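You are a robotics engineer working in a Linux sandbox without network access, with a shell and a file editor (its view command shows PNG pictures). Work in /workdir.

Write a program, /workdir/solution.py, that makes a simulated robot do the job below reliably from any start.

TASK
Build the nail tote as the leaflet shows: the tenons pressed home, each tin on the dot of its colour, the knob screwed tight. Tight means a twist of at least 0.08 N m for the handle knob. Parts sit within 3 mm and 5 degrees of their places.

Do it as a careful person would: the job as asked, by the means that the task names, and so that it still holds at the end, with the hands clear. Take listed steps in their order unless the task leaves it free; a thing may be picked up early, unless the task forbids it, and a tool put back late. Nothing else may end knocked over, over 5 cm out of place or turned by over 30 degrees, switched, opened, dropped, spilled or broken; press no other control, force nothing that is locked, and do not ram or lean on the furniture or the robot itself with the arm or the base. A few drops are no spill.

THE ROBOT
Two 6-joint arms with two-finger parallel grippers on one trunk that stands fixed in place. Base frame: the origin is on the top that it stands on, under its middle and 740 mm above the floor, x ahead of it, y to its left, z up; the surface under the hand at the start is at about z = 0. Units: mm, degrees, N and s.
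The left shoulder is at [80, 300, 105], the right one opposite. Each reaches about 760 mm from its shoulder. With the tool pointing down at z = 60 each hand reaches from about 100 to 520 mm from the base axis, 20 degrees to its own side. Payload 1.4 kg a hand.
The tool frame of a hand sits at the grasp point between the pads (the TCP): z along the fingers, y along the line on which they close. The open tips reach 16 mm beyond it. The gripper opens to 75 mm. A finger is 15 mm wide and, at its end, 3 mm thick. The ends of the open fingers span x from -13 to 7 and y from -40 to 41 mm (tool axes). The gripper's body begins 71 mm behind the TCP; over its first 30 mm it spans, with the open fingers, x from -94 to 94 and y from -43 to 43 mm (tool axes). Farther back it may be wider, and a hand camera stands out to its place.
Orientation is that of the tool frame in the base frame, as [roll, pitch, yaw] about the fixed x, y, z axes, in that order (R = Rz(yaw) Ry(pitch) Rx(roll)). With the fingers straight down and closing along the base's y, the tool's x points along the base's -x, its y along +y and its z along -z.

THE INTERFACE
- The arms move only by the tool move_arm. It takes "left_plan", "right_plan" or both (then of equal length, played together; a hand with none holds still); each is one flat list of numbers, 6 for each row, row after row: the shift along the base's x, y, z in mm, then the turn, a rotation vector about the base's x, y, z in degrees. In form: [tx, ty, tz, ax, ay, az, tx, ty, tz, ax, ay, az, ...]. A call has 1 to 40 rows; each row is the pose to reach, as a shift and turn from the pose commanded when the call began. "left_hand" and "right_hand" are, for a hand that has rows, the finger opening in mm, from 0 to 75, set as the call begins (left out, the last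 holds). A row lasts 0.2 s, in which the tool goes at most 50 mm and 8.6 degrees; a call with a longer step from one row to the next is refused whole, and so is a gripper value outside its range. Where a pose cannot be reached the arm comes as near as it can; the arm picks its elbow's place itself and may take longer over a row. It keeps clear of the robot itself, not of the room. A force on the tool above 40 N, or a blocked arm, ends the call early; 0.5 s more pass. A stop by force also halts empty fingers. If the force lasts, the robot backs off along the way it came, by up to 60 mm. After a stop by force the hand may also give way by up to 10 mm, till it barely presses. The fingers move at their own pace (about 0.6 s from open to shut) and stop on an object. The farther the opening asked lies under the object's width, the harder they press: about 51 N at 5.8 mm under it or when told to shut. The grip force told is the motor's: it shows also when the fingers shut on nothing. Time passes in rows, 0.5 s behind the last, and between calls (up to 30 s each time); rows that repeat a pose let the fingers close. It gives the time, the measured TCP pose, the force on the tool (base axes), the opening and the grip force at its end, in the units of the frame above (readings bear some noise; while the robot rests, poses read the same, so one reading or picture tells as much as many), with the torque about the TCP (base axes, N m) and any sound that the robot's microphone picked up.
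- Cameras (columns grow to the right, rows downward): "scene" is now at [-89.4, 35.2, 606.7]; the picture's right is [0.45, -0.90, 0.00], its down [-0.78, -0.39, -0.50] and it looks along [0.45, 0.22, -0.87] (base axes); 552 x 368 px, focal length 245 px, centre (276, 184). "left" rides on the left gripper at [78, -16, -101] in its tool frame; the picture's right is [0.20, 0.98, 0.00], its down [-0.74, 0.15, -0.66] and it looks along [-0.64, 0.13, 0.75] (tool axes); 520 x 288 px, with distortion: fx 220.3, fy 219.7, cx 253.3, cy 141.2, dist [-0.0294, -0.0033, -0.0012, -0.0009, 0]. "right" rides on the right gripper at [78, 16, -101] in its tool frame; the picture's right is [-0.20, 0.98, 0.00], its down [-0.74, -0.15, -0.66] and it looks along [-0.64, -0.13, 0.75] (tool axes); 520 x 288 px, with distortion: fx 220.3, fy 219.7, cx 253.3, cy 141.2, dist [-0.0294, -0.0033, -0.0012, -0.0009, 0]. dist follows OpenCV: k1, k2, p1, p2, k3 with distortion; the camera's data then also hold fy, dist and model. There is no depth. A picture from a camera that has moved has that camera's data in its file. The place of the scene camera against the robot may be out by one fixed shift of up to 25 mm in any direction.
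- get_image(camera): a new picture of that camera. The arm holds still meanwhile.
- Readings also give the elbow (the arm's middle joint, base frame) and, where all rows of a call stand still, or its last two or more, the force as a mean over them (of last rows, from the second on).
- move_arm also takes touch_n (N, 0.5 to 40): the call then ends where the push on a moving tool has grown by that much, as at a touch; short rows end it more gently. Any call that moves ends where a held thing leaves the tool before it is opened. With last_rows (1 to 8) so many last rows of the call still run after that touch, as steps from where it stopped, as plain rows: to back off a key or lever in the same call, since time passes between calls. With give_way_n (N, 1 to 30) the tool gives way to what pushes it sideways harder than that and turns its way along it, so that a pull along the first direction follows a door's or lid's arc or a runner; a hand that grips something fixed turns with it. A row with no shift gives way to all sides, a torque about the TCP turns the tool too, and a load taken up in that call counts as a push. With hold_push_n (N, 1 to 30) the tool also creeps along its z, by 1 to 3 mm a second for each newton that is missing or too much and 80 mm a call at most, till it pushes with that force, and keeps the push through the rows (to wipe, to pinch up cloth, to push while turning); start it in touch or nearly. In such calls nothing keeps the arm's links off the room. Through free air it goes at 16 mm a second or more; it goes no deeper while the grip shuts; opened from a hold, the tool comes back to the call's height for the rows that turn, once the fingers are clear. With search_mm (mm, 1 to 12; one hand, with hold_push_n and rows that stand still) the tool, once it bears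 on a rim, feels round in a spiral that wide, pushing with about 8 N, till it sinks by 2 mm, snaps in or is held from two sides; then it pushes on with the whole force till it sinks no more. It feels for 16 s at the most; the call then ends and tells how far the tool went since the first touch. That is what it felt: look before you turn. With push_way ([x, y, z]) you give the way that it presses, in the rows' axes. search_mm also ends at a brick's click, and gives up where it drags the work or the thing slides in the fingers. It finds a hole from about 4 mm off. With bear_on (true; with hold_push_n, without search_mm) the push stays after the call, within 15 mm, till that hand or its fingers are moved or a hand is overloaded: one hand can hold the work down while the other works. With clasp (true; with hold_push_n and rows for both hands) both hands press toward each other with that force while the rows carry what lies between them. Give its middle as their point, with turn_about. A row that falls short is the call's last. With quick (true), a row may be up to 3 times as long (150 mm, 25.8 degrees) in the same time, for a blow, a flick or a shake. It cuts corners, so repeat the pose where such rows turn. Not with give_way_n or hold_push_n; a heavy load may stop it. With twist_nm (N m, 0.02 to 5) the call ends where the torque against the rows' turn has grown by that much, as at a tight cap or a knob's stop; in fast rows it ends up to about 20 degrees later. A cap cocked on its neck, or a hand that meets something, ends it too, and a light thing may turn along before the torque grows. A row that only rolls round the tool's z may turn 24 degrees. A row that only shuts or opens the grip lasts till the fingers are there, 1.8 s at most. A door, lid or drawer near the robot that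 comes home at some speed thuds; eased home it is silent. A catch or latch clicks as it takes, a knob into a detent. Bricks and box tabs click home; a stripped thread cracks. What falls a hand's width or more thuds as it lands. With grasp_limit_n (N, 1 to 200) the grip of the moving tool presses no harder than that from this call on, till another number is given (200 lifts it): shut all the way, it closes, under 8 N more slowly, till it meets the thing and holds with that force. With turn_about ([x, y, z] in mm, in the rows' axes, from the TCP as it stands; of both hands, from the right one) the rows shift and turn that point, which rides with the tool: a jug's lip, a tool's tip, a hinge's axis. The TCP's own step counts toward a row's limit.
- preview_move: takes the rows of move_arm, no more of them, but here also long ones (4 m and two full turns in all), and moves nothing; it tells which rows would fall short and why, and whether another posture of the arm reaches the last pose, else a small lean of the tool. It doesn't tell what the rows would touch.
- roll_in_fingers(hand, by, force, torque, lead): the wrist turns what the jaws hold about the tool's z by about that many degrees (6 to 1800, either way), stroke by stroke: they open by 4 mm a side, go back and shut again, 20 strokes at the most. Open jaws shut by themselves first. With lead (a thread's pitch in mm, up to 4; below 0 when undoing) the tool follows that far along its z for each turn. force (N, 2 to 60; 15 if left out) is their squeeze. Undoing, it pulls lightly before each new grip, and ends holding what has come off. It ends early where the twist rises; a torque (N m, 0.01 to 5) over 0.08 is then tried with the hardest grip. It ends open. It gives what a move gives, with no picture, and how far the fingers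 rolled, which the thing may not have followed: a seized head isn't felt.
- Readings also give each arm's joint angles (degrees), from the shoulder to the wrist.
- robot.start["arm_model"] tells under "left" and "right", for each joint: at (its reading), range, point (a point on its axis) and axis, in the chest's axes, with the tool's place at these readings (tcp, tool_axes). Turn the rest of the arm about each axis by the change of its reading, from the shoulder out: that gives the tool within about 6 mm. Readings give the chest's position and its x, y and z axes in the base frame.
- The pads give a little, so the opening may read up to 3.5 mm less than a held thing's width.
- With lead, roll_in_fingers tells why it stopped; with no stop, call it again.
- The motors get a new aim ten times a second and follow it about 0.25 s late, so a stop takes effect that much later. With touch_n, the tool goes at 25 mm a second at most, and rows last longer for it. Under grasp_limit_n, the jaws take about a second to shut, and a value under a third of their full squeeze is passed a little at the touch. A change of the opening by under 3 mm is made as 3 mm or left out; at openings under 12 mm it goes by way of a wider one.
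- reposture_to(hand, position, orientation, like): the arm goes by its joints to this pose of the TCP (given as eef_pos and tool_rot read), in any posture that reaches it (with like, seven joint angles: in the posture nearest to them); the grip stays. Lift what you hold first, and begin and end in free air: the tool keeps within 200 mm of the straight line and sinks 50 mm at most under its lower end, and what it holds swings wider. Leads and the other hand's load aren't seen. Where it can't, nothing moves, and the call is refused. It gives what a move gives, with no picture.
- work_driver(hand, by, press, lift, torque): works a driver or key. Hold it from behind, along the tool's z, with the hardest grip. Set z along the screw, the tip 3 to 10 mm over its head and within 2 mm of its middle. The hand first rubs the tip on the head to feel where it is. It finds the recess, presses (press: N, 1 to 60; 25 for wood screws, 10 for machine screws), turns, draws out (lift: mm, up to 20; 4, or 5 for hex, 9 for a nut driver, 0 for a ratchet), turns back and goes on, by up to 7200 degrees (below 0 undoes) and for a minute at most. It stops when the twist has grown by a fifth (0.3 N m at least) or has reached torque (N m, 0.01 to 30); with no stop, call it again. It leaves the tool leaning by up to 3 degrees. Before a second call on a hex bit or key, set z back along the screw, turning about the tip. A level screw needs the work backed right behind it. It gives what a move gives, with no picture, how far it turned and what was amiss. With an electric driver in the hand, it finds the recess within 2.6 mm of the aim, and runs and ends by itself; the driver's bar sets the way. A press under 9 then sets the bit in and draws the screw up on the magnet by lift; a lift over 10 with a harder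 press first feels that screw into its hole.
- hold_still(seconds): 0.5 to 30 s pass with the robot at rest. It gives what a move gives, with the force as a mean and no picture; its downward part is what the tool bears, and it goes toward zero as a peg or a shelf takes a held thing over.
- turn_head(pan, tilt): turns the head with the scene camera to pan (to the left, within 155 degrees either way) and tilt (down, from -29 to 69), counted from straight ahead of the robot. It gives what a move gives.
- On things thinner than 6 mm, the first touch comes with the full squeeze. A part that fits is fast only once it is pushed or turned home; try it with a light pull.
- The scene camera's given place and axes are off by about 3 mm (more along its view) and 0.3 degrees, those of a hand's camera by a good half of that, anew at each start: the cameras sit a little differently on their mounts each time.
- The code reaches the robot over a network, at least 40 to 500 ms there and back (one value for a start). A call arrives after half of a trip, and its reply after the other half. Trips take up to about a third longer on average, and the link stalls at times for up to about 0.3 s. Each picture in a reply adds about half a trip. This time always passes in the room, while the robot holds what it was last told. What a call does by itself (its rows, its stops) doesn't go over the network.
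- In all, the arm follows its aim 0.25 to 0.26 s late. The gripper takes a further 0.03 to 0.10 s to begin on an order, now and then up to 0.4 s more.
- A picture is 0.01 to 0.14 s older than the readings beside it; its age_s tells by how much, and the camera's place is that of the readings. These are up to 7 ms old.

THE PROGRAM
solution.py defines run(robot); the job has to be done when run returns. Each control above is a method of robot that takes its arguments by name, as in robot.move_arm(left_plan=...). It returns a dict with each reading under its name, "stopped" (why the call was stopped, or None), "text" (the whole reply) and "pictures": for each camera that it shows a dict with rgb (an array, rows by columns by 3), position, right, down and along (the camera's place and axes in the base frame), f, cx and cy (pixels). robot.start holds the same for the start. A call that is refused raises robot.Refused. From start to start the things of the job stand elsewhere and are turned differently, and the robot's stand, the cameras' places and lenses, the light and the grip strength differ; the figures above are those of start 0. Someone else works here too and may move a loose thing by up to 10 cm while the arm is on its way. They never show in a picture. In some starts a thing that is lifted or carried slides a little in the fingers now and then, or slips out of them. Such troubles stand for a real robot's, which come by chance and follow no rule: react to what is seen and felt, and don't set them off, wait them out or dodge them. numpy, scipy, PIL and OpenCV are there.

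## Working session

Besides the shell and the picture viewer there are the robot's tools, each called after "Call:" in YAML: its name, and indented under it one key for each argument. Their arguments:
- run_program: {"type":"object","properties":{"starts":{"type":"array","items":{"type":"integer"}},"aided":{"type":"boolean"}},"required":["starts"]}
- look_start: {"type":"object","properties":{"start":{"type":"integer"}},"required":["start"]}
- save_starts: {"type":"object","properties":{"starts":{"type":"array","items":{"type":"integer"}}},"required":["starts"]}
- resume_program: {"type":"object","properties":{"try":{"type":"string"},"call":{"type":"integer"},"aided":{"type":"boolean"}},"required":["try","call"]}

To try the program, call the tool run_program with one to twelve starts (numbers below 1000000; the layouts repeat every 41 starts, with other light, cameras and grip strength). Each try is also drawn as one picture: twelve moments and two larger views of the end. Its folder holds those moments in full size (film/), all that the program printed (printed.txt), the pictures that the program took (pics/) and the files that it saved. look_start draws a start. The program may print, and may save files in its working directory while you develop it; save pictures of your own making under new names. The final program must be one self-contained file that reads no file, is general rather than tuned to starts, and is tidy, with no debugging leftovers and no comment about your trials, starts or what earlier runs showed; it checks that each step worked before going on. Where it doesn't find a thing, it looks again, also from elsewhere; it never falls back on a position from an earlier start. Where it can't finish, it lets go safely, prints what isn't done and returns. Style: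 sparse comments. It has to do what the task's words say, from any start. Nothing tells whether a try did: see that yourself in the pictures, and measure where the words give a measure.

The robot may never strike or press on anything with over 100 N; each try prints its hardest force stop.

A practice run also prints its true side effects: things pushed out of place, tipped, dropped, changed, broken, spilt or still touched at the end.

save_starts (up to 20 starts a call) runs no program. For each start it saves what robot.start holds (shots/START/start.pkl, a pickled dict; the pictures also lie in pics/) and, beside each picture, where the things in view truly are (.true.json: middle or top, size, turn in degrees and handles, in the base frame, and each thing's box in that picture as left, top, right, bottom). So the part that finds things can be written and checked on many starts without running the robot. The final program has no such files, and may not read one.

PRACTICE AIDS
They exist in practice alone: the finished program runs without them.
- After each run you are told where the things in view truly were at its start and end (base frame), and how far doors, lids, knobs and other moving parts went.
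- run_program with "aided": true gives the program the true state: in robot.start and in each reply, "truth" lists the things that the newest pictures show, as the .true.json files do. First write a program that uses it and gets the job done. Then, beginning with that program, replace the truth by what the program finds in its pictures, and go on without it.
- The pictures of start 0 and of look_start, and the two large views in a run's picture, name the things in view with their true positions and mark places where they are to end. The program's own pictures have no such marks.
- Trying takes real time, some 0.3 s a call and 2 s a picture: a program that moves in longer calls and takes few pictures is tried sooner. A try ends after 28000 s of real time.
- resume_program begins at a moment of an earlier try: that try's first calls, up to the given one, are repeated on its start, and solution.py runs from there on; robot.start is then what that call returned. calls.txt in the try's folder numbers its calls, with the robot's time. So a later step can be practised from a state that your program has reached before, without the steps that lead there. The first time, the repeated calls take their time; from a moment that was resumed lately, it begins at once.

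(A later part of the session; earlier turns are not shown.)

```bash
cd /workdir/dev; cat src/g_find.py
```

```text
# ---------------------------------------------------------------- finding things

# Red, green and blue as shares of the bare table's, which takes out the light's colour and strength.
PAINT = {"red": (1.12, 0.49, 0.57), "yellow": (1.33, 1.25, 0.52), "blue": (0.39, 0.67, 1.28),
         "orange": (1.31, 0.86, 0.54), "white": (1.39, 1.58, 1.98), "black": (0.37, 0.41, 0.54),
         "knob": (1.08, 0.52, 0.63), "side": (0.26, 0.42, 0.41), "end": (0.5, 0.45, 0.47), "slot": (0.5, 0.5, 0.5)}
BEECH, LABEL = (1.12, 1.08, 1.05), (1.3, 1.5, 1.85)
LIGHTS = ((1, 1, 1), (0.8, 0.76, 0.7), (0.62, 0.56, 0.48))


def shade(ratio):
    return np.log(ratio) @ np.array([[0.14, 1, 0.5], [0.14, -1, 0.5], [0.14, 0, -1]], np.float32)


class Survey:
    """A picture spread out on level planes over the table, as if seen from straight above."""

    STEP = 2.5
    GRID = np.stack(np.meshgrid(np.arange(-120, 720, STEP), np.arange(-480, 520, STEP), indexing="ij"), -1)

    def __init__(self, world, view):
        self.world, self.view, self.eye = world, view, world.eye(view)
        self.bare = 1.0
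        colours, seen = self.level(0)
        seen &= (abs(self.GRID - [250, -30]) < [330, 330]).all(-1)
        if view.camera not in world.tone:
            world.tone[view.camera] = np.median(colours[seen], 0)
        tone = world.tone[view.camera]
        seen &= norm(shade(colours / tone)) < 0.22
        self.bare = np.median(colours[seen], 0) if seen.sum() > 50 else tone

    def level(self, height):
        P = apply(inv(self.eye), np.dstack([self.GRID, np.full(self.GRID.shape[:2], height)]))
        uv = self.view.pixel(P)
        seen = (self.view.sample(self.view.free, uv) > 0) & (P[..., 2] > 30) & (norm(P) < 4 * (self.eye[2, 3] - height))
        return (self.view.sample(self.view.rgb, uv).astype(np.float32) + 8) / self.bare, seen

    @staticmethod
    def likeness(colours, name):
        """From 0 to 1: how like a paint each colour is, with or without gloss on it."""
        paints = [shade(PAINT[name] + gloss * np.array(PAINT["white"])) for gloss in (0, 0.07, 0.15, 0.24)]
        return np.exp(-np.min([np.square(shade(colours) - paint).sum(-1) for paint in paints], 0) / 0.07)

    def stencil(self, size, yaw, *patches):
        """A square of the plane with these outlines, turned by yaw, filled with their values."""
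        n = int(size / 2 / self.STEP)
        image = np.zeros((2 * n + 1, 2 * n + 1, np.size(patches[0][1])), np.float32)
        for loop, value in patches:
            corners = (loop @ Rz(yaw)[:2, :2].T / self.STEP + n)[:, ::-1]
            cv2.fillPoly(image, [np.round(corners * 16).astype(np.int32)], np.atleast_1d(value).tolist(), shift=4)
        return image

    def best(self, scores, yaws, height):
        k, *cell = np.unravel_index(np.argmax(scores), np.shape(scores))
        return pose(Rz(yaws[k]), [*self.GRID[tuple(cell)], height]), scores[k][tuple(cell)]

    def floor(self):
        """The best place for the floor's pattern of dots and slots, and how well it matches."""
        colours, seen = self.level(FLOOR_TOP)
        image = (shade(colours) * seen[..., None]).astype(np.float32)
        image = (image - cv2.GaussianBlur(image, (0, 0), 6)) * seen[..., None]
        marks = [(circle(11, *at), shade(PAINT[name])) for name, at in DOTS.items()]
        marks += [(slot, shade(PAINT["slot"])) for slot in SLOTS]
        yaws, scores = np.arange(-180, 180, 5), []
        for yaw in yaws:
            inside = self.stencil(260, yaw, (rectangle(225, 120), 1))
            pattern = cv2.GaussianBlur(self.stencil(260, yaw, *marks), (0, 0), 1.2)
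            pattern = (pattern - cv2.GaussianBlur(pattern, (0, 0), 6)) * inside
            match = sum(cv2.filter2D(image[..., k], -1, pattern[..., k]) for k in range(3))
            energy = cv2.filter2D(np.square(image).sum(-1), -1, inside)
            scores.append(match / np.sqrt((np.maximum(energy, 0) + 5) * np.square(pattern).sum()))
        return self.best(scores, yaws, FLOOR_TOP)

    def racks(self):
        """The best place for the two green sides in their rack, and how well it matches."""
        colours, seen = self.level(44)
        green = (self.likeness(colours, "side") * seen).astype(np.float32)
        yaws, scores = np.arange(-20, 21, 4), []
        for yaw in yaws:
            pattern = self.stencil(340, yaw, (rectangle(110, 270, 46), -1), (rectangle(76, 230, 46), 1))
            scores.append(cv2.filter2D(green, -1, pattern) / (pattern > 0).sum())
        return self.best(scores, yaws, 0)

    def hidden(self, name):
        top = apply(self.world.where(name), [[0, 0, SHAPES[self.world.kind[name]].box[1, 2]]])
        return any(solid.hides(apply(inv(T), self.eye[:3, 3]), apply(inv(T), top))[0] for _, solid, T in self.world.solids())

    def shows(self, name):
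        """Whether the top of a tin or of the knob has its colour where it is thought to be."""
        radius, height = (9, 16) if name == "knob" else (15, TIN_HEIGHT)
        top = np.c_[np.r_[circle(radius, n=12), circle(radius / 2, n=6)], np.full(18, height)]
        uv = self.view.pixel(apply(inv(self.eye) @ self.world.where(name), top))
        uv = uv[self.view.sample(self.view.free, uv) > 0]
        return len(uv) < 4 or self.likeness((self.view.sample(self.view.rgb, uv) + 8.0) / self.bare, name).mean() > 0.25

    def round_thing(self, name):
        """The best place for a tin's lid or the knob: a disc of its colour, in the open, with an edge all round."""
        radius, height = (14, 12) if name == "knob" else (TIN_RADIUS, TIN_HEIGHT)
        colours, seen = self.level(height)
        disc = self.stencil(60, 0, (circle(radius - 5), 1))
        score = cv2.filter2D((self.likeness(colours, name) * seen).astype(np.float32), -1, disc / disc.sum())
        rim = []
        for way in circle(1, n=16):
            inner, outer = (np.roll(shade(colours), tuple(-np.round(way * r / self.STEP).astype(int)), (0, 1))
                            for r in (radius - 5, radius + 4))
            rim.append(np.minimum(norm(inner - outer) / 0.25, 1))
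        score *= np.mean(rim, 0) ** 2
        solids = [(solid, inv(T)) for other, solid, T in self.world.solids() if other != name]
        while score.max() > 0.1:
            T, match = self.best([score], [0], 0)
            top = T[None, :3, 3] + [0, 0, height]
            if not any(solid.hides(apply(back, self.eye[:3, 3]), apply(back, top))[0]
                       or solid.distance(apply(back, top * [1, 1, 0.5]))[0] < radius - 8 for solid, back in solids):
                return T, match
            score[norm(self.GRID - T[:2, 3]) < 10] = 0
        return np.eye(4), 0.0


class Search:
    """Tries many poses of one thing against some pictures, by its edges and its paint."""

    def __init__(self, world, name):
        self.world, self.name, self.kind, self.views = world, name, world.kind[name], []
        self.shape = shape = SHAPES[self.kind]
        self.random, self.normals = np.random.default_rng(int(world.P.trace() * 1000)), np.r_[shape.n1, shape.n2]
        self.label = (self.kind == "tin") & (abs(shape.skin[:, 2] - 22.25) < 12.25) & (norm(shape.skin[:, :2]) > 19)
        self.usual = [np.sum(weights) / 100 for weights in self.weights(300 * unit(self.random.normal(size=(100, 3))))]

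    def add(self, view):
        """Keeps a picture, its camera's pose, and how like the thing's paint and its label each pixel is."""
        colours = shade((view.rgb + np.float32(8)) / Survey(self.world, view).bare)

        def like(paint):
            tints = shade(np.array([np.multiply(paint, light) + gloss for light in LIGHTS for gloss in (0, 0.13)]))
            return np.exp(-np.square(colours[:, :, None] - tints).sum(-1).min(-1) / 0.05)

        paints = np.dstack([like(PAINT.get(self.name) or PAINT.get(self.kind, BEECH)), like(LABEL)])
        back, unexplained = inv(self.world.eye(view)), copy.deepcopy(view)
        for name, solid, T in self.world.solids():
            if name != self.name and (name == "board" or self.kind in ("end", "side") and solid is self.shape):
                unexplained.mask(apply(back @ T, solid.corners))
        paints = (paints / (paints + like((1, 1, 1))[..., None] + 0.1) - 0.3) * unexplained.free[..., None]
        self.views.append((view, back, paints.astype(np.float32)))

    def weights(self, eyes):
        """How much each edge point and each point of the skin shows to these eyes."""
        facing = (eyes @ self.normals.T - (self.shape.skin * self.normals).sum(1)) / norm(eyes)[:, None]
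        front1, front2 = np.split(facing > 0, 2, 1)
        return (front1 != front2) + 0.4 * (front1 & front2 & (self.shape.kind > 0)), facing * (facing > 0.15)

    def score(self, poses, blur, count):
        shape, total = self.shape, 0
        for view, back, paints in self.views:
            T = back @ poses

            def pixels(P):
                return view.pixel(np.einsum("nab,nb->na", T[k, :3, :3], P) + T[k, :3, 3])

            for weights, usual, edges in zip(self.weights(inv(T)[:, :3, 3]), self.usual, (True, False)):
                share = min(count / usual / (1 if edges else 4), 1)
                k, i = np.nonzero((weights > 0) & (np.arange(weights.shape[1]) * 0.618034 % 1 < share))
                if edges:
                    uv = pixels(shape.points[i])
                    along = pixels(shape.points[i] + shape.way[i]) - uv
                    value = view.edginess(uv, unit(along)[:, ::-1] * [-1, 1], blur) * (1 + blur / 2) - 0.1
                    value *= np.minimum(norm(along) * T[k, 2, 3].clip(30, 900) / view.focal[0], 1.3)
                else:
                    value = view.sample(paints, pixels(shape.skin[i]))[np.arange(len(i)), self.label[i] * 1]
                total += np.bincount(k, weights[k, i] * value, len(T)) / share / usual
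        return total / len(self.views)

    def best(self, poses, jitter, cost, sizes):
        """Improves the most promising of these poses by ever smaller random steps."""
        for size in sizes:
            chunks = np.array_split(poses, len(poses) // 1000 + 1)
            scores = np.concatenate([self.score(chunk, 1.0 + round(2 * size), 120 - 70 * size) for chunk in chunks])
            scores -= cost(poses)
            best, kept = (poses[scores.argmax()], scores.max()), []
            corners = poses[:, :3] @ np.c_[self.shape.corners[[0, -1]], [1, 1]].T
            for _ in range(int(6 + 50 * size)):
                kept.append(scores.argmax())
                scores[abs(corners - corners[kept[-1]]).max((1, 2)) < 16 * size] = -9
            poses = np.r_[poses[kept], jitter(np.repeat(poses[kept], 3000 // len(kept), 0), size)]
        return best

    def turns(self, sigma, n):
        a, b, c = self.random.normal(size=(3, n)) * np.array(sigma)[:, None]
        return Rz(c) @ Ry(b) @ Rx(a)

    def at_rest(self, near, seeds):
        """The best pose for a thing that has fallen near a place; seeds are poses that are likely as well."""
        random, middle, rests = self.random, self.shape.corners.mean(0), np.array(RESTS[self.kind])
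        others = [(solid, inv(T)) for name, solid, T in self.world.solids() if name not in (self.name, "rails")]

        def jitter(poses, size):
            n = len(poses)
            tilts = (random.random(n) < 0.4)[:, None, None]
            R = np.where(tilts, self.turns([12 * size] * 3, n), self.turns([0, 0, 12 * size], n)) @ poses[:, :3, :3]
            way = random.normal(size=(n, 3)) * 8 * size
            poses = pose(R, poses[:, :3, 3] + way + (poses[:, :3, :3] - R) @ middle)
            poses[:, 2, 3] -= np.minimum((poses[:, 2, :3] @ self.shape.bulk.T).min(1) + poses[:, 2, 3], 0)
            return poses

        def cost(poses):
            slopes = [np.arcsin(np.minimum(abs(T[:, 2] @ self.shape.frame[:, 2]), 1)) for T in (poses, rests)]
            P = poses[:, :3, :3] @ middle + poses[:, :3, 3]
            inside = np.min([solid.distance(apply(back, P)) for solid, back in others], 0) < 0
            far = norm(P[:, :2] - near[:2]) / 250
            return 0.12 * np.tanh(4 * abs(slopes[0][:, None] - slopes[1]).min(1)) + 0.2 * np.tanh(far * far) + 0.2 * inside

        n = 40000
        poses = pose(Rz(random.uniform(0, 360, n))) @ rests[random.integers(len(rests), size=n)]
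        poses[:, :2, 3] = near[:2] + random.normal(size=(n, 2)) * random.choice([50, 110], (n, 1)) - poses[:, :2, :3] @ middle
        poses[:, 2, 3] += random.choice([0, 0, 0, FLOOR_TOP, 24, FLOOR_TOP + 40], n)
        poses = np.r_[poses, seeds, jitter(np.repeat(seeds, 300, 0), 0.7)]
        return self.best(poses, jitter, cost, (1, 0.8, 0.6, 0.4, 0.3, 0.2, 0.15, 0.1))

    def in_hand(self):
        """The best pose for a thing that may have slid and turned between the pads."""
        tool, T = self.world.where(self.world.parent[self.name]), self.world.where(self.name)

        def jitter(poses, size):
            slide = self.random.normal(size=(len(poses), 3)) * [3, 0, 3] * size
            return tool @ pose(self.turns([0, 5 * size, 0], len(poses)), slide) @ inv(tool) @ poses

        def cost(poses):
            return 0.03 * np.tanh(norm(poses - T).sum(1) / 10)

        return self.best(np.r_[[T], jitter(np.repeat([T], 4000, 0), 3)], jitter, cost, (0.7, 0.4, 0.2, 0.1))
```

```bash
cd /workdir/dev; cat src/h_hands.py
```

```text
# ---------------------------------------------------------------- looking, picking up and putting down

TIPS = (0, 0, 16)
PADS = np.array([-1.5, 0, 9])
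STILL, HALF_TURNS, TURNS = (pose(Rz(np.arange(0, 360, step))) for step in (360, 180, 15))
LEANS = pose(Rx(np.arange(-36, 37, 12)))
LIKE_POSES = {"floor": STILL, "tin": TURNS, "knob": TURNS, "rod": LEANS}
THICK = {"cross": 8, "end": 12, "long": 8, "side": 8}


def raised(T, height):
    return shift(0, 0, height) @ T


class Grasp:
    """A tool pose in a thing's frame, the room beside each finger on taking and leaving, and the rise that frees them."""

    def __init__(self, R, at, width, room, rise, cost=0.0):
        self.G, self.width, self.rise, self.cost = pose(R, at), width, rise, cost
        self.openings = tuple(min(width + 2 * gap, 75) for gap in room)

    def out(self, T, share=1.0):
        way = unit(UP - T[..., :3, 2])
        return pose(T[..., :3, :3], T[..., :3, 3] + way * share * self.rise / np.maximum(way[..., 2:], 0.7))


def overreach(tilt):
    """How far the fingertips reach below the middle of the pads."""
    return 7 * np.cos(np.radians(tilt)) + 6 * abs(np.sin(np.radians(tilt)))


def round_grasps(kind, tilts=(0, 10, 20, 30, 37, 42, -10, -20), room=11, yaw=0, aside=0):
    """Fingertips on the top of a tin or on the foot of the knob; steeply tilted ones take a tin by its middle."""
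    out = []
    for tilt in tilts:
        R, height = down(yaw, tilt), overreach(tilt) + (43.5 if kind == "tin" else 3)
        if not -35 < tilt < 55:
            height = 36 if kind == "tin" else 10
        out.append(Grasp(R, UP * height - R @ (PADS + [aside, 0, 0]), 40 if kind == "tin" else 28, (room, 4.5), 30,
                         min(abs(tilt), 60) / 15 + (room < 8) + aside / 4))
    return out


def panel_grasps(kind):
    """Fingers on both faces, from above."""
    height, rise = {"cross": (35, 31), "end": (130, 48)}.get(kind, (39, 27))
    places = {"cross": (-20, 20, -40, 40, 46), "end": (0,), "long": (-50, -55, -60), "side": (-12, -6, 0, 8, -55, -70)}
    return [Grasp(down(0, tilt), [x, 0, height], THICK[kind], (6.5, 6.5), rise, abs(tilt) / 12 + abs(x) / 20)
            for x in places[kind] for tilt in (0, 8, 15, 22, 30, 40, -8, -15)]


def edge_grasps(kind):
    """Fingers on the edges of a panel's neck or tooth, slanting, so that it can be taken lying and set down standing."""
    places = {"end": [(0, 131, 43.3, 7, 0), (0, 106, 54, 7, 6)], "cross": [(x, 34, 49.3, 2.6, 0) for x in (-29, 29)]}
    out = []
    for (x, z, width, room, cost), tilt in itertools.product(places.get(kind, ()), (-42, -50, -70, -90, 45, 55, 70, 90)):
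        R = down(90, tilt)
        y = -np.sign(tilt) * (overreach(90 - abs(tilt)) + 2 - THICK[kind] / 2)
        out.append(Grasp(R, [x, y, z] - R @ PADS, width, (room, room), 26, cost + abs(tilt) / 45))
    return out


def rod_grasps(*places, depth=6):
    """Fingers across the rod, at places given as (x, yaw), the best first."""
    return [Grasp(down(yaw, tilt), [x, 0, 0] - down(yaw, tilt) @ [-1.5, 0, depth], 16, (8, 8), 28, 2 * k + abs(tilt) / 15)
            for k, (x, yaw) in enumerate(places) for tilt in (0, 10, 20, 30, -10)]


def all_grasps(kind):
    if kind in THICK:
        return panel_grasps(kind) + edge_grasps(kind)
    if kind == "rod":
        return rod_grasps(*itertools.product((-20, -60, 25), (0, 180)), depth=10)
    grasps = round_grasps(kind, (0, 15, 30, 42, 50, 56, 62, 75, 90, 130, -15, -30, -42, -48, -70, -90, -130))
    for yaw, aside in itertools.product((0, 7.5), (0, 3.5)):
        grasps += round_grasps(kind, (0, 15, 30, 42, 50, -10, -20, -30), 5, yaw, aside)
    return grasps


class Plan:
    """Which hand takes a thing how, and which of the thing's like poses it has at the pick and at the goal."""

    def __init__(self, score=-np.inf, ease=-np.inf, side=None, grasp=None, turn_from=None, turn_to=None):
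        self.score, self.ease, self.side, self.grasp = score, ease, side, grasp
        self.turn_from, self.turn_to = turn_from, turn_to


class Hands:
    def __init__(self, robot):
        self.rig = Rig(robot)
        self.world, self.plans, self.missing, self.snaps = self.rig.world, {}, {}, 0

    def look(self, camera, *loose):
        """Takes a picture and fits to it the tote, the racked and held things, and these loose ones."""
        world = self.world
        names = [name for name in world.kind if world.parent[name] or name in ("floor", *loose)]
        surprises = [name for name in names if world.parent[name] in (None, *SIGN)]
        self.view = self.rig.view(camera)
        return world.observe(self.view, names, surprises)

    def look_both(self, side):
        """Looks from both hands. If what one holds does not match, it is sought anew between the pads."""
        world, name = self.world, self.world.load(side)
        self.look(side)
        own = self.view
        if self.look(OTHER[side]).get(name, 0) > 0.35 or not name:
            return
        search, before = Search(world, name), world.value[name]
        for view in (own, self.view):
            search.add(view)
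        T, score = search.in_hand()
        if score > max(0.15, search.score(world.where(name)[None], 1.0, 110)[0] + 0.08):
            world.put(name, inv(world.where(side)) @ T, np.zeros(6), side)
            world.doubt_in_hand(name, [2, 0.3, 2, 0.5, 2, 0.5])
            for view in (self.view, own):
                world.observe(view, [name])
            slid = offset(world.value[name] @ inv(before))
            print(">> slid", name, slid, round(score, 2))  #D
            if max(norm(slid[:3]), norm(slid[3:])) > 7:
                raise Trouble(f"the {name} has slid in the fingers")

    def inspect(self, side):
        """Has the other hand look at what this one holds."""
        world, name = self.world, self.world.load(side)
        if not self.rig.busy(OTHER[side]):
            keys = apply(world.where(name), SHAPES[world.kind[name]].corners * 0.6 + SHAPES[world.kind[name]].corners.mean(0) * 0.4)
            across = world.where(side)[:3, 1]
            toward = unit(keys.mean(0) - arm_base(OTHER[side]))
            if self.watch(OTHER[side], keys, heading(toward + across * np.sign(across @ toward)), 40):
                self.look_both(side)

    def spot(self, view, names):
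        """Looks for these things anywhere in a picture. Returns those that it has not found."""
        world, survey, missing = self.world, Survey(self.world, view), []
        for name in names:
            if name == "floor":
                T, match = survey.floor()
                if match > 0.45:
                    world.put(name, T, [12, 12, 0.1, 0.1, 0.1, 3], kind=name)
            elif name == "racks":
                T, match = survey.racks()
                if match > 0.35:
                    world.put(name, T, [12, 12, 0.1, 0.05, 0.05, 3])
                    for part, place in RACKED.items():
                        world.put(part, place, [1, 0.7, 0.3, 1.5, 0.1, 0.4], name, part.split()[0])
            else:
                T, match = survey.round_thing(name)
                if match > 0.55:
                    world.put(name, T, [10, 10, 0.1, 0.1, 0.1, 0], kind="tin" if name in DOTS else name)
            if match <= {"floor": 0.45, "racks": 0.35}.get(name, 0.55):
                missing.append(name)
            else:
                world.observe(view, list(RACKED) if name == "racks" else [name])
        return missing

    def find(self, *names):
        """Finds things from the head, and then from the hands, with the arms out of the way."""
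        for side in SIGN:
            self.park(side)
        for pan in (15, -25, 50):
            self.rig.take(self.rig.robot.turn_head(pan=pan, tilt=60))
            names = self.spot(self.rig.view("scene"), names)
            if not names:
                return
        for side, x, y in [(side, x, y * s) for x, y in ((150, 100), (400, 100), (330, 300)) for side, s in SIGN.items()]:
            self.watch(side, [[x, y, 30]], -30 * SIGN[side], 30, 260)
            names = self.spot(self.rig.view(side), names)
            self.park(side)
            if not names:
                return
        raise Trouble("cannot find " + ", ".join(names))

    def hunt(self, name, near, seeds):
        """Finds a thing that has fallen or been moved, however it lies: until two views in a row agree on it."""
        world, rig, search = self.world, self.rig, Search(self.world, name)
        world.put(name, shift(0, 0, -500), np.zeros(6))
        rig.take(rig.robot.turn_head(pan=float(np.clip(heading(near + [80, 0, 0]), -60, 60)), tilt=58))
        self.look("scene")
        search.add(self.view)
        if name == "floor" or name in ROUND:
            survey = Survey(world, self.view)
            seeds = seeds + [(survey.floor() if name == "floor" else survey.round_thing(name))[0]]
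        T, score = search.at_rest(near, np.array(seeds))
        sides = sorted((side for side in SIGN if not world.load(side)), key=lambda side: norm(arm_base(side) - T[:3, 3]))
        for (turn, tilt), side in itertools.product(((0, 10), (45, 30), (-45, 30), (0, 45)), sides):
            world.lay(name, T, 4)
            middle = apply(T, search.shape.corners.mean(0))
            key = middle if score > 0.25 else near * [1, 1, 0]
            if self.watch(side, [key], heading(key - arm_base(side)) + turn, tilt, 230 if score > 0.25 else 300):
                self.look(side, *self.loose())
                search.add(self.view)
                seeds = seeds + [T]
                T, score = search.at_rest(near, np.array(seeds))
                world.lay(name, T, 3)
                share = world.observe(self.view, [name]).get(name, 0)
                self.park(side)
                moved = norm(apply(T, search.shape.corners.mean(0)) - middle)
                print("  hunt", name, side, round(score, 2), round(share, 2), round(moved, 1), offset(T))  #D
                if len(search.views) > 2 and score > 0.25 and moved < 6 and share > 0.35:
                    return
        raise Lost(name)

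    def loose(self):
        return [name for name in self.world.kind if not self.world.parent[name] and name not in ("floor", *self.missing)]

    def park(self, side):
        if self.world.load(side):
            raise Blocked(f"the {side} hand is busy")
        if not self.rig.parked(side):
            self.rig.go(side, PARKED[side])

    def go(self, side, T, **options):
        try:
            self.rig.go(side, T, **options)
        except Blocked:
            self.park(OTHER[side])
            self.rig.go(side, T, **options)

    def viewpoint(self, room, keys, yaw, tilt, distance):
        world, side = self.world, room.side
        mount, best = world.mount[side], (np.inf, None)
        ray = mount[:3, :3] @ unit(np.array([0, -0.3, 1]))
        balls, solids = Room.arm_balls(world, OTHER[side]), world.solids()
        options = itertools.product(range(-90, 91, 15), range(-45, 31, 15), (1, 1.25, 1.55, 1.9))
        for cost, turn, lean, scale in sorted((abs(a) / 20 + abs(b) / 15 + 4 * (c - 1), a, b, c) for a, b, c in options):
            if cost > best[0]:
                break
            R = down(yaw + turn, tilt + lean)
            eye = keys.mean(0) - R @ ray * distance * scale
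            T = pose(R, eye - R @ mount[:3, 3])
            if room.ease(T) > 14:
                way = unit(keys - eye)
                hidden = (norm(np.cross(way[:, None], balls[:, :3] - eye)) < balls[:, 3]).any(1)
                for _, solid, frame in solids:
                    hidden |= solid.hides(apply(inv(frame), eye), apply(inv(frame), keys - 12 * way))
                best = min(best, (cost + 10 * hidden.mean(), T), key=lambda b: b[0])
        return best[1]

    def watch(self, side, keys, yaw, tilt=35, distance=200.0, later=()):
        """Brings a hand's camera to where it sees these points, clear of the other tool's later poses."""
        for berth in (22, 45, 75):
            room = Room(self.world, side, 75, later=later, berth=berth)
            T = self.viewpoint(room, np.array(keys, float), yaw, tilt, distance)
            if T is not None:
                with contextlib.suppress(Blocked):
                    self.rig.go(side, T, 75)
                    return True
        return False

    def plan(self, name, grasps, turns_from, goal, turns_to, lift, sides=("right", "left")):
        """The best way to take a thing from where it is to the goal, lifting it by so much at both."""
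        world, best = self.world, Plan()
        ends = list(zip((world.where(name) @ turns_from, goal @ turns_to), lift))
        if world.parent[name] in SIGN:
            sides, ends[0] = [world.parent[name]], (goal @ turns_to, 0)
            grasps, turns_from = [self.plans[sides[0]].grasp], turns_to
            grasps[0].G = inv(world.value[name])
        for side in sides:
            rooms = {opening: Room(world, side, opening, (name, OTHER[side]), False, sight=name in DOTS)
                     for opening in {opening for grasp in grasps for opening in grasp.openings}}
            for grasp in sorted(grasps, key=lambda g: g.cost):
                cost, found = grasp.cost + sides.index(side), []
                for (poses, height), opening in zip(ends, grasp.openings):
                    if min([20] + [score for score, _, _ in found]) - cost > best.score:
                        room, T = rooms[opening], poses @ grasp.G
                        ease = room.ease(T, grasp.out(T, 0.5), grasp.out(T), raised(T, height))
                        score = np.minimum(ease, 12) + 2 * np.minimum(ease, 4)
                        score -= abs(room.joints(T)[:, 4:] - [90, 0]) @ [0.02, 0.01]
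                        found.append((score.max(), ease[score.argmax()], score.argmax()))
                if len(found) == 2 and min(found)[0] - cost > best.score:
                    (_, ease_from, i), (_, ease_to, j) = found
                    best = Plan(min(found)[0] - cost, min(ease_from, ease_to), side, grasp, turns_from[i], turns_to[j])
        return best

    def take(self, name, plan):
        """Brings the fingers round a thing, by sight, and shuts them."""
        world, rig, side, grasp = self.world, self.rig, plan.side, plan.grasp
        if world.parent[name] == side:
            return
        if plan.ease < 0:
            raise Blocked(f"no hand can get at the {name}")
        self.plans[side] = plan

        def tool(share=0.0):
            return grasp.out(world.where(name) @ plan.turn_from @ grasp.G, share)

        self.go(side, tool(1.2), opening=grasp.openings[0])
        for _ in range(4):
            share = self.look(side, name).get(name, 0)
            if name in ROUND and share < 0.5 and not Survey(world, self.view).shows(name) or name == "floor" and share < 0.35:
                raise Lost(name)
            rig.line(side, tool(0.75), 8)
            self.look(side, name)
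            rig.settle(side, tool(0.75), 1.0, TIPS, (1, 1, 0.2, 0.5, 0.5, 0.5), 3)
            a = rig.miss(side, tool(), TIPS)  #D
            rig.line(side, tool(), 8)
            b = rig.miss(side, tool(), TIPS)  #D
            rig.settle(side, tool(), 1.5, TIPS, (1, 1, 1, 0.3, 0.3, 0.3), 2)
            print("  pick", name, side, a[:3], b[:3], rig.miss(side, tool(), TIPS)[:3], round(plan.ease, 1))  #D
            if abs(rig.miss(side, tool(), TIPS)[2]) < 4:
                break
            rig.line(side, tool(1.2), 10)
        else:
            raise Trouble(f"the fingers do not get round the {name}")
        if not -4 < rig.grip(side, 0) - grasp.width < 2.5:
            self.release(plan.side)
            raise Lost(name)
        error = offset(inv(world.where(side)) @ tool())
        world.put(name, nudge(error * [1, 0, 1, 0, 1, 0]) @ inv(grasp.G), np.zeros(6), side)
        world.doubt_in_hand(name, [0.8, 0.25, 0.8, 0.4, 0.8, 0.4])

    def pick(self, name, plan, lift):
        """Takes a thing and lifts it by so much; one that is held already is only lifted clear."""
        world, side = self.world, plan.side
        if world.parent[name] == side:
            room, heights = Room(world, side), np.arange(0, 71, 5)
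            gaps = room.gaps(room.joints(np.array([raised(world.where(side), h) for h in heights])))
            lift = heights[np.minimum(np.min(gaps, 0), 8).argmax()]
        self.take(name, plan)
        self.rig.line(side, raised(world.where(side), lift), 14)

    def release(self, side):
        rig, plan = self.rig, self.plans[side]
        rig.relax(side)
        rig.grip(side, plan.grasp.openings[1])
        rig.line(side, plan.grasp.out(self.world.where(side)), 14)

    def put_down(self, name, plan, goal, lift):
        """Sets a held thing down on the table."""
        world, rig, side, rest = self.world, self.rig, plan.side, goal @ plan.turn_to

        def tool(height):
            return raised(rest, height) @ inv(world.value[name])

        self.go(side, tool(lift))
        if world.kind[name] in THICK or abs(plan.grasp.G[2, 2]) < 0.8:
            self.inspect(side)
        self.look(side)
        rig.line(side, tool(5), 14)
        if world.kind[name] in THICK:
            rig.settle(side, tool(5), 0.8, world.value[name][:3, 3], (0.05, 0.05, 0.2, 1, 1, 0.1))
        rig.line(side, tool(-2), 4)
        rig.relax(side)
        T = world.where(name)
        print("  put", name, offset(inv(rest) @ T))  #D
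        turn = pose(Rz(vrot(T[:3, :3] @ rest[:3, :3].T)[2]), [*T[:2, 3], rest[2, 3]])
        world.put(name, turn @ pose(rest[:3, :3]), [0.1] * 6)
        world.unsettle(name, 2.0)
        self.release(side)
        self.look(side, name)

    def free_spots(self, name, reserved, rest):
        """Places on the table, clear of all things and of the reserved floor pose, each with the turns that fit there."""
        room, kind = Room(self.world, "left", without=(name, "right")), self.world.kind[name]

        def spare(P):
            return np.minimum(room.spare(P), SHAPES["floor"].distance(apply(inv(reserved), P)) - 10)

        spots = np.array([[x, y, 10] for x in range(60, 501, 20) for y in range(-320, 321, 20)], float)
        gaps = spare(spots)
        home = [240, -150] if name in ROUND else self.world.where(name)[:2, 3] * 0.5 + [130, 0]
        turns = TURNS @ RESTS[kind][rest]
        if rest:
            turns = np.r_[turns, turns @ HALF_TURNS[1]]
        for k in [k for k in np.argsort(norm(spots[:, :2] - home) - 4 * np.minimum(gaps, 80)) if gaps[k] > 42][:150:3]:
            spot = shift(*spots[k, :2], 0)
            P = SHAPES[kind].bulk @ back_turn(turns[:, :3, :3]) + (spot @ turns)[:, None, :3, 3]
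            fits = spare(P.reshape(-1, 3)).reshape(len(turns), -1).min(1) > 15
            if fits.any():
                yield spot, turns[fits]

    def move_aside(self, name, reserved, planner=None, need=8, rest=0):
        """Takes a thing to a free spot; with a planner, to one from which that finds a plan of such ease."""
        world, kind, start, parent = self.world, self.world.kind[name], self.world.value[name], self.world.parent[name]
        like, here = LIKE_POSES.get(kind, HALF_TURNS), world.where(name)
        grasps = [g for g in all_grasps(kind) if parent in SIGN or self.plan(name, [g], like, here, like, (65, 65)).ease > 1]
        for spot, turns in self.free_spots(name, reserved, rest) if grasps else ():
            while len(turns):
                plan = self.plan(name, grasps, like, spot, turns, (65, 65))
                if plan.ease < 1:
                    break
                world.value[name], world.parent[name] = spot @ plan.turn_to, None
                good = planner is None or planner().ease > need
                world.value[name], world.parent[name] = start, parent
                if good:
                    print("  aside", name, plan.side, round(plan.ease, 1), offset(plan.grasp.G), offset(spot @ plan.turn_to))  #D
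                    self.pick(name, plan, 65)
                    self.put_down(name, plan, spot, 65)
                    return True
                turns = [T for T in turns if min(norm(offset(inv(T) @ plan.turn_to @ L)[3:]) for L in like) > 40]
                turns = np.array(turns)
        return False

    def make_handy(self, name, planner, need=6):
        """Where no hand can well take a thing to its goal, stands it somewhere better, if need be lying in between."""
        world, kind, floor = self.world, self.world.kind[name], self.world.where("floor")

        def standing():
            spot = shift(*world.where(name)[:2, 3], 0)
            return self.plan(name, all_grasps(kind), LIKE_POSES.get(kind, HALF_TURNS), spot, TURNS @ RESTS[kind][0], (65, 65))

        if planner().ease < (0 if world.parent[name] in SIGN else need) and not self.move_aside(name, floor, planner, need + 2):
            if not world.upright(name) and len(RESTS[kind]) > 1 and self.move_aside(name, floor, standing, 4, 1):
                self.move_aside(name, floor, planner, need + 2)
```

```bash
cd /workdir/dev; cat src/i_job.py src/k_run.py
```

```text
# ---------------------------------------------------------------- the job

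SEATS = {"cross 1": pose(Rz(90), [-CROSS_X, 0, 0]), "cross 2": pose(Rz(90), [CROSS_X, 0, 0]),
         "end 1": pose(Rz(90), [END_X, 0, 0]), "end 2": pose(Rz(90), [-END_X, 0, 0]),
         "long": np.eye(4), "side 1": shift(0, SIDE_Y, 0), "side 2": shift(0, -SIDE_Y, 0)}
MOUTH = {"cross": 12, "end": 12, "long": 40, "side": 40}
LOWEST = {"cross": 0, "end": 0, "long": 13, "side": 0}


class Job(Hands):
    def work_place(self):
        """A pose for the floor that both arms work well at, clear of the racks and of as many tins as can be."""
        world, floor = self.world, SHAPES["floor"]
        room = Room(world, "left", without=("right", "floor", *self.loose()))
        places = [pose(Rz(-90), [x, y, FLOOR_TOP]) for x in range(225, 271, 5) for y in range(45, 101, 5)]
        return min(places, key=lambda T: 30 * max(0, 22 - room.spare(apply(T, floor.bulk)).min())
                   + 25 * len(self.in_the_way(T)) + norm(T[:2, 3] - [250, 70]))

    def in_the_way(self, T):
        floor = SHAPES["floor"]
        return [name for name in self.loose() if floor.distance(apply(inv(T), self.world.where(name)[:3, 3])) < 42]

    def set_floor(self):
        world, place = self.world, self.work_place()
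        error = offset(inv(place) @ world.where("floor"))
        if not world.parent["floor"] and norm(error[:3]) < 12 and norm(error[3:]) < 5:
            return
        for name in [world.load(side) for side in SIGN if world.load(side) not in (None, "floor")] + self.in_the_way(place):
            if not self.move_aside(name, place):
                raise Trouble(f"the {name} is in the floor's way")
        grasps = [Grasp(down(yaw, tilt), [0, 0, 7 + tilt / 8], 54, (2.5, 2.5), 20, tilt / 5)
                  for yaw in (90, 270) for tilt in (0, 10, 20)]
        plan = self.plan("floor", grasps, STILL, place, STILL, (75, 75))
        self.pick("floor", plan, 75)
        self.put_down("floor", plan, place, 75)

    def plan_tin(self, name):
        goal = self.world.where("floor") @ shift(*DOTS[name], 0)
        if self.world.parent[name] == "floor":
            return self.plan(name, round_grasps("tin", room=5.5), TURNS, goal, TURNS, (0, 0))
        return self.plan(name, round_grasps("tin"), TURNS, goal, TURNS, (65, 68))

    def set_tin(self, name):
        if self.world.parent[name] != "floor":
            self.place_tin(name)

    def place_tin(self, name):
        """Carries a tin to its dot, or shifts it there within its compartment."""
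        world, rig = self.world, self.rig
        if world.parent[name] != "floor":
            self.make_handy(name, lambda: self.plan_tin(name))
        plan = self.plan_tin(name)
        side, seat = plan.side, shift(*DOTS[name], 0) @ plan.turn_to
        print("  tin", side, round(plan.ease, 1), plan.grasp.cost * 15)  #D
        if world.parent[name] == "floor":
            self.pick(name, plan, 4)
        else:
            self.pick(name, plan, 65)
            self.go(side, self.tool_for(name, raised(seat, 68)))
            self.lower_tin(name, side, seat)
        for _ in range(4):
            self.look(side)
            foot = world.value[name][:3, 3]
            if rig.settle(side, self.tool_for(name, raised(seat, 1.5)), 1.0, foot, (1, 1, 0.35, 0.3, 0.3, 0.02), 3):
                break
        b = offset(inv(seat) @ self.in_tote(name))  #D
        world.put(name, shift(*self.in_tote(name)[:2, 3], 0), [1.5, 1.5, 0.1, 0.1, 0.1, 0], "floor")
        self.release(side)
        self.look(side)
        print("  set", b, world.value[name][:2, 3] - DOTS[name])  #D

    def lower_tin(self, name, side, seat):
        """Lowers a tin between the dividers; where one holds it up, it is set right again."""
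        world, rig = self.world, self.rig
        self.look(side)
        for tried in range(5):
            rig.line(side, self.tool_for(name, raised(seat, 47)), 8)
            self.look(side)
            foot = world.value[name][:3, 3]
            rig.settle(side, self.tool_for(name, raised(seat, 46)), 1.2, foot, (1, 1, 0.2, 0.5, 0.5, 0.1), 3)
            rig.line(side, self.tool_for(name, raised(seat, 26)), 6)
            if self.in_tote(name)[2, 3] < 33:
                rig.line(side, self.tool_for(name, raised(seat, 6)), 8)
                self.look(side)
                return rig.line(side, self.tool_for(name, raised(seat, 1.5)), 4)
            print("  held up", offset(inv(seat) @ self.in_tote(name)))  #D
            world.unsettle(name, 2.0)
            if tried % 2:
                rig.line(side, self.tool_for(name, raised(seat, 68)), 12)
                self.inspect(side)
        raise Trouble(f"the {name} tin is held up")

    def check_tins(self):
        """Looks at all tins from both hands, and shifts those that are off their dots."""
        for limit in (1.7, 2.0, 2.3, 2.6):
            self.measure_tins()
            wrong = [name for name in DOTS if self.off_dot(name) > limit]
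            if not wrong:
                return
            for name in wrong:
                self.place_tin(name)
        raise Trouble("not all tins are on their dots")

    def measure_tins(self):
        world = self.world
        for name in DOTS:
            self.set_tin(name)
            world.doubt(name, [1.5, 1.5, 0, 0, 0, 0])
        for side in SIGN:
            self.park(OTHER[side])
            for x in (-30, 30):
                lids = [[x + dx, y, TIN_HEIGHT] for dx in (-32, 32) for y in (-29, 29)]
                self.watch(side, apply(world.where("floor"), lids), -x * SIGN[side] - 30 * SIGN[side], 20, 190)
                self.look(side)
        print("  tins", *[world.value[name][:2, 3] - DOTS[name] for name in DOTS])  #D

    def off_dot(self, name):
        return norm(self.in_tote(name)[:2, 3] - DOTS[name])

    def plan_panel(self, name):
        kind = self.world.kind[name]
        goal = raised(self.world.where("floor") @ SEATS[name], LOWEST[kind])
        return self.plan(name, panel_grasps(kind), HALF_TURNS, goal, HALF_TURNS,
                         (30, MOUTH[kind] + 12 - LOWEST[kind]), ("left", "right"))

    def tool_for(self, name, T):
        """The tool pose that brings a held thing to a pose in the tote's frame."""
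        return self.world.where("floor") @ T @ inv(self.world.value[name])

    def in_tote(self, name):
        return inv(self.world.where("floor")) @ self.world.where(name)

    def fit_panel(self, name):
        world, tenon = self.world, MOUTH[self.world.kind[name]] < 20
        if world.parent[name] != "floor":
            self.snaps = self.rig.snaps
            self.insert_panel(name)
        if tenon or self.lift_of(name) > 1.5:
            self.press_home(name)
        if tenon and self.rig.snaps == self.snaps:
            raise Trouble(f"the tenon of the {name} does not snap home")
        if not tenon and self.lift_of(name) > 2.5:
            raise Trouble(f"the {name} does not go down")
        seat = max(SEATS[name] @ HALF_TURNS, key=lambda T: T[:, 0] @ world.value[name][:, 0])
        world.put(name, seat, [0.2, 0.2, 0.3, 0.4, 0.2, 0.3], "floor")

    def lift_of(self, name):
        """How far the higher end of a board stands above its seat."""
        return apply(self.in_tote(name), [[-60, 0, 0], [60, 0, 0]])[:, 2].max()

    def insert_panel(self, name):
        world = self.world
        self.make_handy(name, lambda: self.plan_panel(name), 0)
        kind, plan = world.kind[name], self.plan_panel(name)
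        if plan.ease < 0:
            raise Blocked(f"no hand can bring the {name} to its place")
        side, seat, mouth = plan.side, SEATS[name] @ plan.turn_to, MOUTH[kind]
        self.pick(name, plan, 30 if world.parent[name] else 50)
        self.go(side, self.tool_for(name, raised(seat, mouth + 22) @ pose(Rz(35 * (kind == "long")))))
        keys = apply(world.where("floor") @ seat, [[x, 0, mouth - 8] for x in (-60, -30, 0, 30, 60)])
        later = [self.tool_for(name, raised(seat, height)) for height in (mouth + 5, 0)]
        self.watch(OTHER[side], keys, (75 if mouth < 20 else 45) * SIGN[side], later=later)
        world.unsettle(name, 1.0)
        self.look_both(side)
        if not (self.enter_tenon if mouth < 20 else self.enter_notches)(name, side, seat):
            raise Trouble(f"the {name} does not go in")
        left = 0 if mouth < 20 else max(self.in_tote(name)[2, 3], 0) / 2
        world.put(name, raised(seat, left), [0.2, 0.2, 0.8 + left, 0.4, 0.4 + left / 4, 0.3], "floor")
        self.release(plan.side)
        world.unsettle("floor", 1.5)
        self.look_both(side)
        print("  lift", self.lift_of(name))  #D

    def enter_tenon(self, name, side, seat):
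        """Dips one corner of the tenon into the slot, pushes it into the slot's corner and rights the panel."""
        world, rig, half = self.world, self.rig, THICK[self.world.kind[name]] / 2
        room = Room(world, side, without=(name, "floor"), loaded=False)

        def tipped(signs, along, across, height, nod, lean):
            corner = np.array([30, half, -12]) * signs
            T = pose(Ry(nod * signs[0]) @ Rx(-lean * signs[1]), np.array([30 - along, half - across, height]) * signs)
            return self.tool_for(name, seat @ T @ shift(*-corner))

        inset = 1 + 0.45 * half
        stages = [(0, (4, inset, 4, 6, 8), (0, 0, 0)), (3, (4, inset, -0.8, 6, 8), (0, 0, -2)),
                  (3, (4, 0, -2, 6, 8), (0, 2.6, -2)), (4, (4, 0, -2.5, 6, 0), (0, 1, -1)),
                  (3, (0, 0, -3, 6, 0), (1.3, 0, -0.5)), (5, (0, 0, -8, 0, 0), (1.3, 0, -3)),
                  (3, (0, 0, -11, 0, 0), (0, 0, -4))]
        grip = inv(world.value[name])[0, 3]
        corners = sorted((-min(room.ease(tipped((a, b, 1), *stages[0][1])), 8) - a * grip / 30, (a, b, 1))
                         for a in (1, -1) for b in (1, -1))
        corners = [signs for cost, signs in corners if cost < 0] or [corners[0][1]]
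        for _, signs in zip(range(7), itertools.cycle(corners)):
            corner = np.array([30, half, -12]) * signs
            rig.line(side, tipped(signs, 4, inset, 7, 6, 8), 12)
            self.look_both(side)
            tip = apply(world.value[name], corner)
            rig.settle(side, tipped(signs, *stages[0][1]), 1.3, tip, (0.7, 0.7, 0.5, 0.5, 0.5, 1), 3)
            axes = (world.where("floor") @ seat)[:3, :3] * signs
            log = []  #D
            for k, ((_, a, push_a), (rows, b, push_b)) in enumerate(zip(stages, stages[1:])):
                shares = (np.arange(rows) + 1)[:, None] / rows
                rig.guide(side, [tipped(signs, *v) for v in a + shares * np.subtract(b, a)],
                          (push_a + shares * np.subtract(push_b, push_a)) @ axes.T, tip)
                depth = -apply(self.in_tote(name), corner)[2]
                log.append(depth)  #D
                if k == 2 and depth < 1.0:
                    break
            rig.relax(side)
            print("  tenon", signs, np.array(log), offset(inv(seat) @ self.in_tote(name)))  #D
            if self.in_tote(name)[2, 3] < 5.5:
                return True
            rig.line(side, raised(world.where(side), 8 + max(depth, 0)), 8)
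            world.unsettle("floor", 1.5)
            world.unsettle(name, 1.0)
        return False

    def enter_notches(self, name, side, seat):
        """Lowers a board into its notches; where it is held up, it is set right again and wriggled."""
        world, rig, lowest = self.world, self.rig, LOWEST[self.world.kind[name]]
        hover = 44
        for _ in range(7):
            rig.line(side, self.tool_for(name, raised(seat, hover)), 10)
            self.look_both(side)
            middle = world.value[name][:3, 3]
            rig.settle(side, self.tool_for(name, raised(seat, hover)), 0.8, middle, (1, 1, 0.2, 0.5, 0.5, 1.5), 4)
            log = [offset(inv(seat) @ self.in_tote(name))]  #D
            for goal in (33, 13, -2):
                if max(goal, lowest - 2) < hover - 4:
                    rig.line(side, self.tool_for(name, raised(seat, max(goal, lowest - 2))), 6)
                    if self.in_tote(name)[2, 3] > max(goal, lowest - 2) + 4:
                        break
            height = self.in_tote(name)[2, 3]
            print("  notch", log[0], offset(inv(seat) @ self.in_tote(name)))  #D
            if height < lowest + 3.5:
                return True
            hover = height + 4
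            world.unsettle("floor", 0.7)
            world.unsettle(name, 1.0)
        return False

    def press_home(self, name):
        """Presses on the middle of a panel's top edge; with a tenon, until that snaps."""
        world, rig, tall = self.world, self.rig, self.world.kind[name] == "end"
        opening, tenon = 6 if tall else 24, MOUTH[world.kind[name]] < 20
        grasps = [Grasp(down(yaw, tilt), UP * (154 if tall else 40) - 16 * down(yaw, tilt)[:, 2], opening, (0, 0),
                        14, tilt / 10) for yaw in (range(0, 360, 15) if tall else (90, 270)) for tilt in (0, 10, 20, 30)]
        plan = self.plan(name, grasps, STILL, world.where(name), STILL, (14, 14), ("left", "right"))
        side = plan.side
        self.go(side, raised(world.where(name) @ plan.grasp.G, 15 if tenon else 25), opening=opening)
        self.look(side)
        T = world.where(name) @ plan.grasp.G
        rig.settle(side, raised(T, 15), 1.2, TIPS, tries=3)
        rig.line(side, raised(T, -3 - world.value[name][2, 3]), 8)
        for force in (12, 17, 22, 27, 32) if tenon else (8,):
            rig.press(side, -force * UP, TIPS, 3)
            if rig.snaps > self.snaps:
                break
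        rig.relax(side)
        rig.line(side, raised(T, 15), 12)
        print("  press", name, force, rig.snaps - self.snaps)  #D
        if not tenon:
            world.value[name][2, 3] = 0
            world.doubt(name, [0, 0, 3, 0, 1, 0])
            self.look_both(side)


# ---------------------------------------------------------------- the whole job

class Build(Handle):
    oriented = False

    def get_bearings(self):
        """Finds everything, and from several views of it the errors of both arms."""
        world, rig, pictures = self.world, self.rig, self.rig.robot.start["pictures"]
        for side in SIGN:
            world.observe_fingers(rig.view(side, pictures[side], False))
        rig.anchor()
        self.spot(rig.view("scene", pictures["scene"]), ["floor", "racks", *ROUND])
        self.find("floor", "racks", *ROUND)
        self.look_round()
        self.oriented = True

    def look_round(self, sides=tuple(SIGN)):
        """Shows each hand's camera the floor, until it has plainly matched in two views."""
        world = self.world
        for side in sides:
            matched = 0
            for view in VIEWS[side]:
                if matched < 2 and self.watch(side, [world.where("floor")[:3, 3]], *view):
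                    picture, kept = self.rig.view(side), (dict(world.value), world.P)
                    if world.observe(picture, list(world.kind)).get("floor", 0) > 0.55:
                        Survey(world, picture)
                        matched += 1
                    else:
                        world.value, world.P = kept
            self.park(side)
            if not matched:
                raise Trouble(f"the {side} camera does not make out the floor")

    def mislay(self, name):
        """Takes note that a thing is not where it was thought to be."""
        world = self.world
        if name not in self.missing:
            print(">> LOST", name, world.parent[name], "t", self.rig.reply["clock"], offset(world.where(name)))  #D
            seats = [world.where("floor") @ SEATS[name]] if name in SEATS else []
            racked = [world.where("racks") @ RACKED[name]] if name in RACKED else []
            self.missing[name] = world.where(name)[:3, 3], [world.where(name), *seats, *racked]
            world.put(name, shift(0, 0, -500), np.zeros(6))

    def free_hands(self):
        """Hands that carry nothing let go of what they grip and get out of the way."""
        world, rig = self.world, self.rig
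        if self.knob_started and world.load("left") == "rod":
            self.leave_rod()
        for side in ("right", "left"):
            if not world.load(side):
                if side == "right" and self.knob_started and norm(rig.miss(side, self.knob_at(0, 0), self.knob_face())[:3]) < 25:
                    self.leave_knob()
                elif rig.busy(side):
                    self.release(side)
                self.park(side)

    def recover(self):
        """After a trouble: looks at what the hands hold and at all loose things, and finds what is missing."""
        world = self.world
        self.free_hands()
        if "floor" not in self.missing:
            self.rig.take(self.rig.robot.turn_head(pan=10, tilt=60))
            if self.look("scene").get("floor", 0) < 0.35 and not world.parent["floor"]:
                world.unsettle("floor", 12.0)
                self.look("scene")
            survey = Survey(world, self.view)
            for name in self.loose():
                if name in ROUND and not survey.hidden(name) and not survey.shows(name):
                    self.mislay(name)
        for name, (near, seeds) in list(self.missing.items()):
            self.hunt(name, near, seeds)
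            del self.missing[name]
            report(self, name)  #D

    def steps(self):
        yield "finding the parts", self.get_bearings
        yield "floor", self.set_floor
        for name in SEATS:
            yield name, functools.partial(self.fit_panel, name)
        for name in DOTS:
            yield name + " tin", functools.partial(self.set_tin, name)
        yield "tins on their dots", self.check_tins
        yield "rod", self.fit_rod
        yield "knob", self.fit_knob

    def attempt(self, step, tries=12):
        for tried in range(tries):
            try:
                if tried and self.oriented:
                    self.recover()
                return step()
            except (Trouble, self.rig.robot.Refused) as trouble:
                print("  TROUBLE", str(trouble)[:70], NPIC[0], [(t.name, t.lineno) for t in traceback.extract_tb(trouble.__traceback__)][1:5])  #D
                if isinstance(trouble, Lost):
                    self.mislay(trouble.name)
                if tried == tries - 1:
                    raise

    def withdraw(self):
        """Lets go safely: what a hand holds is stood on the table or lowered onto what is under it."""
        world, rig = self.world, self.rig
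        for side in ("right", "left"):
            name = world.load(side)
                if name and name != "floor" and not self.in_line(name):
                    self.move_aside(name, world.where("floor"))
                if world.load(side) and not self.in_line(name):
                    height = apply(world.where(name), SHAPES[world.kind[name]].bulk)[:, 2].min()
                    rig.line(side, raised(world.where(side), -height), 5, touch_n=6)
                if world.load(side):
                    world.put(name, world.where(name), np.ones(6))
                    self.release(side)
            self.free_hands()


VIEWS = {"left": ((-40, 10, 230), (0, 30, 200), (-20, 20, 280), (-60, 30, 200), (10, 10, 240)),
         "right": ((75, 35, 260), (45, 20, 220), (60, 25, 300), (30, 35, 220), (80, 20, 230))}


def run(robot):
    job = Build(robot)
    steps = list(job.steps())
    try:
        while steps:
            job.attempt(steps[0][1])
            steps.pop(0)
    except Exception as trouble:
        print(f"Stopped: {trouble}. Not done:", ", ".join(label for label, _ in steps))
    job.withdraw()
```

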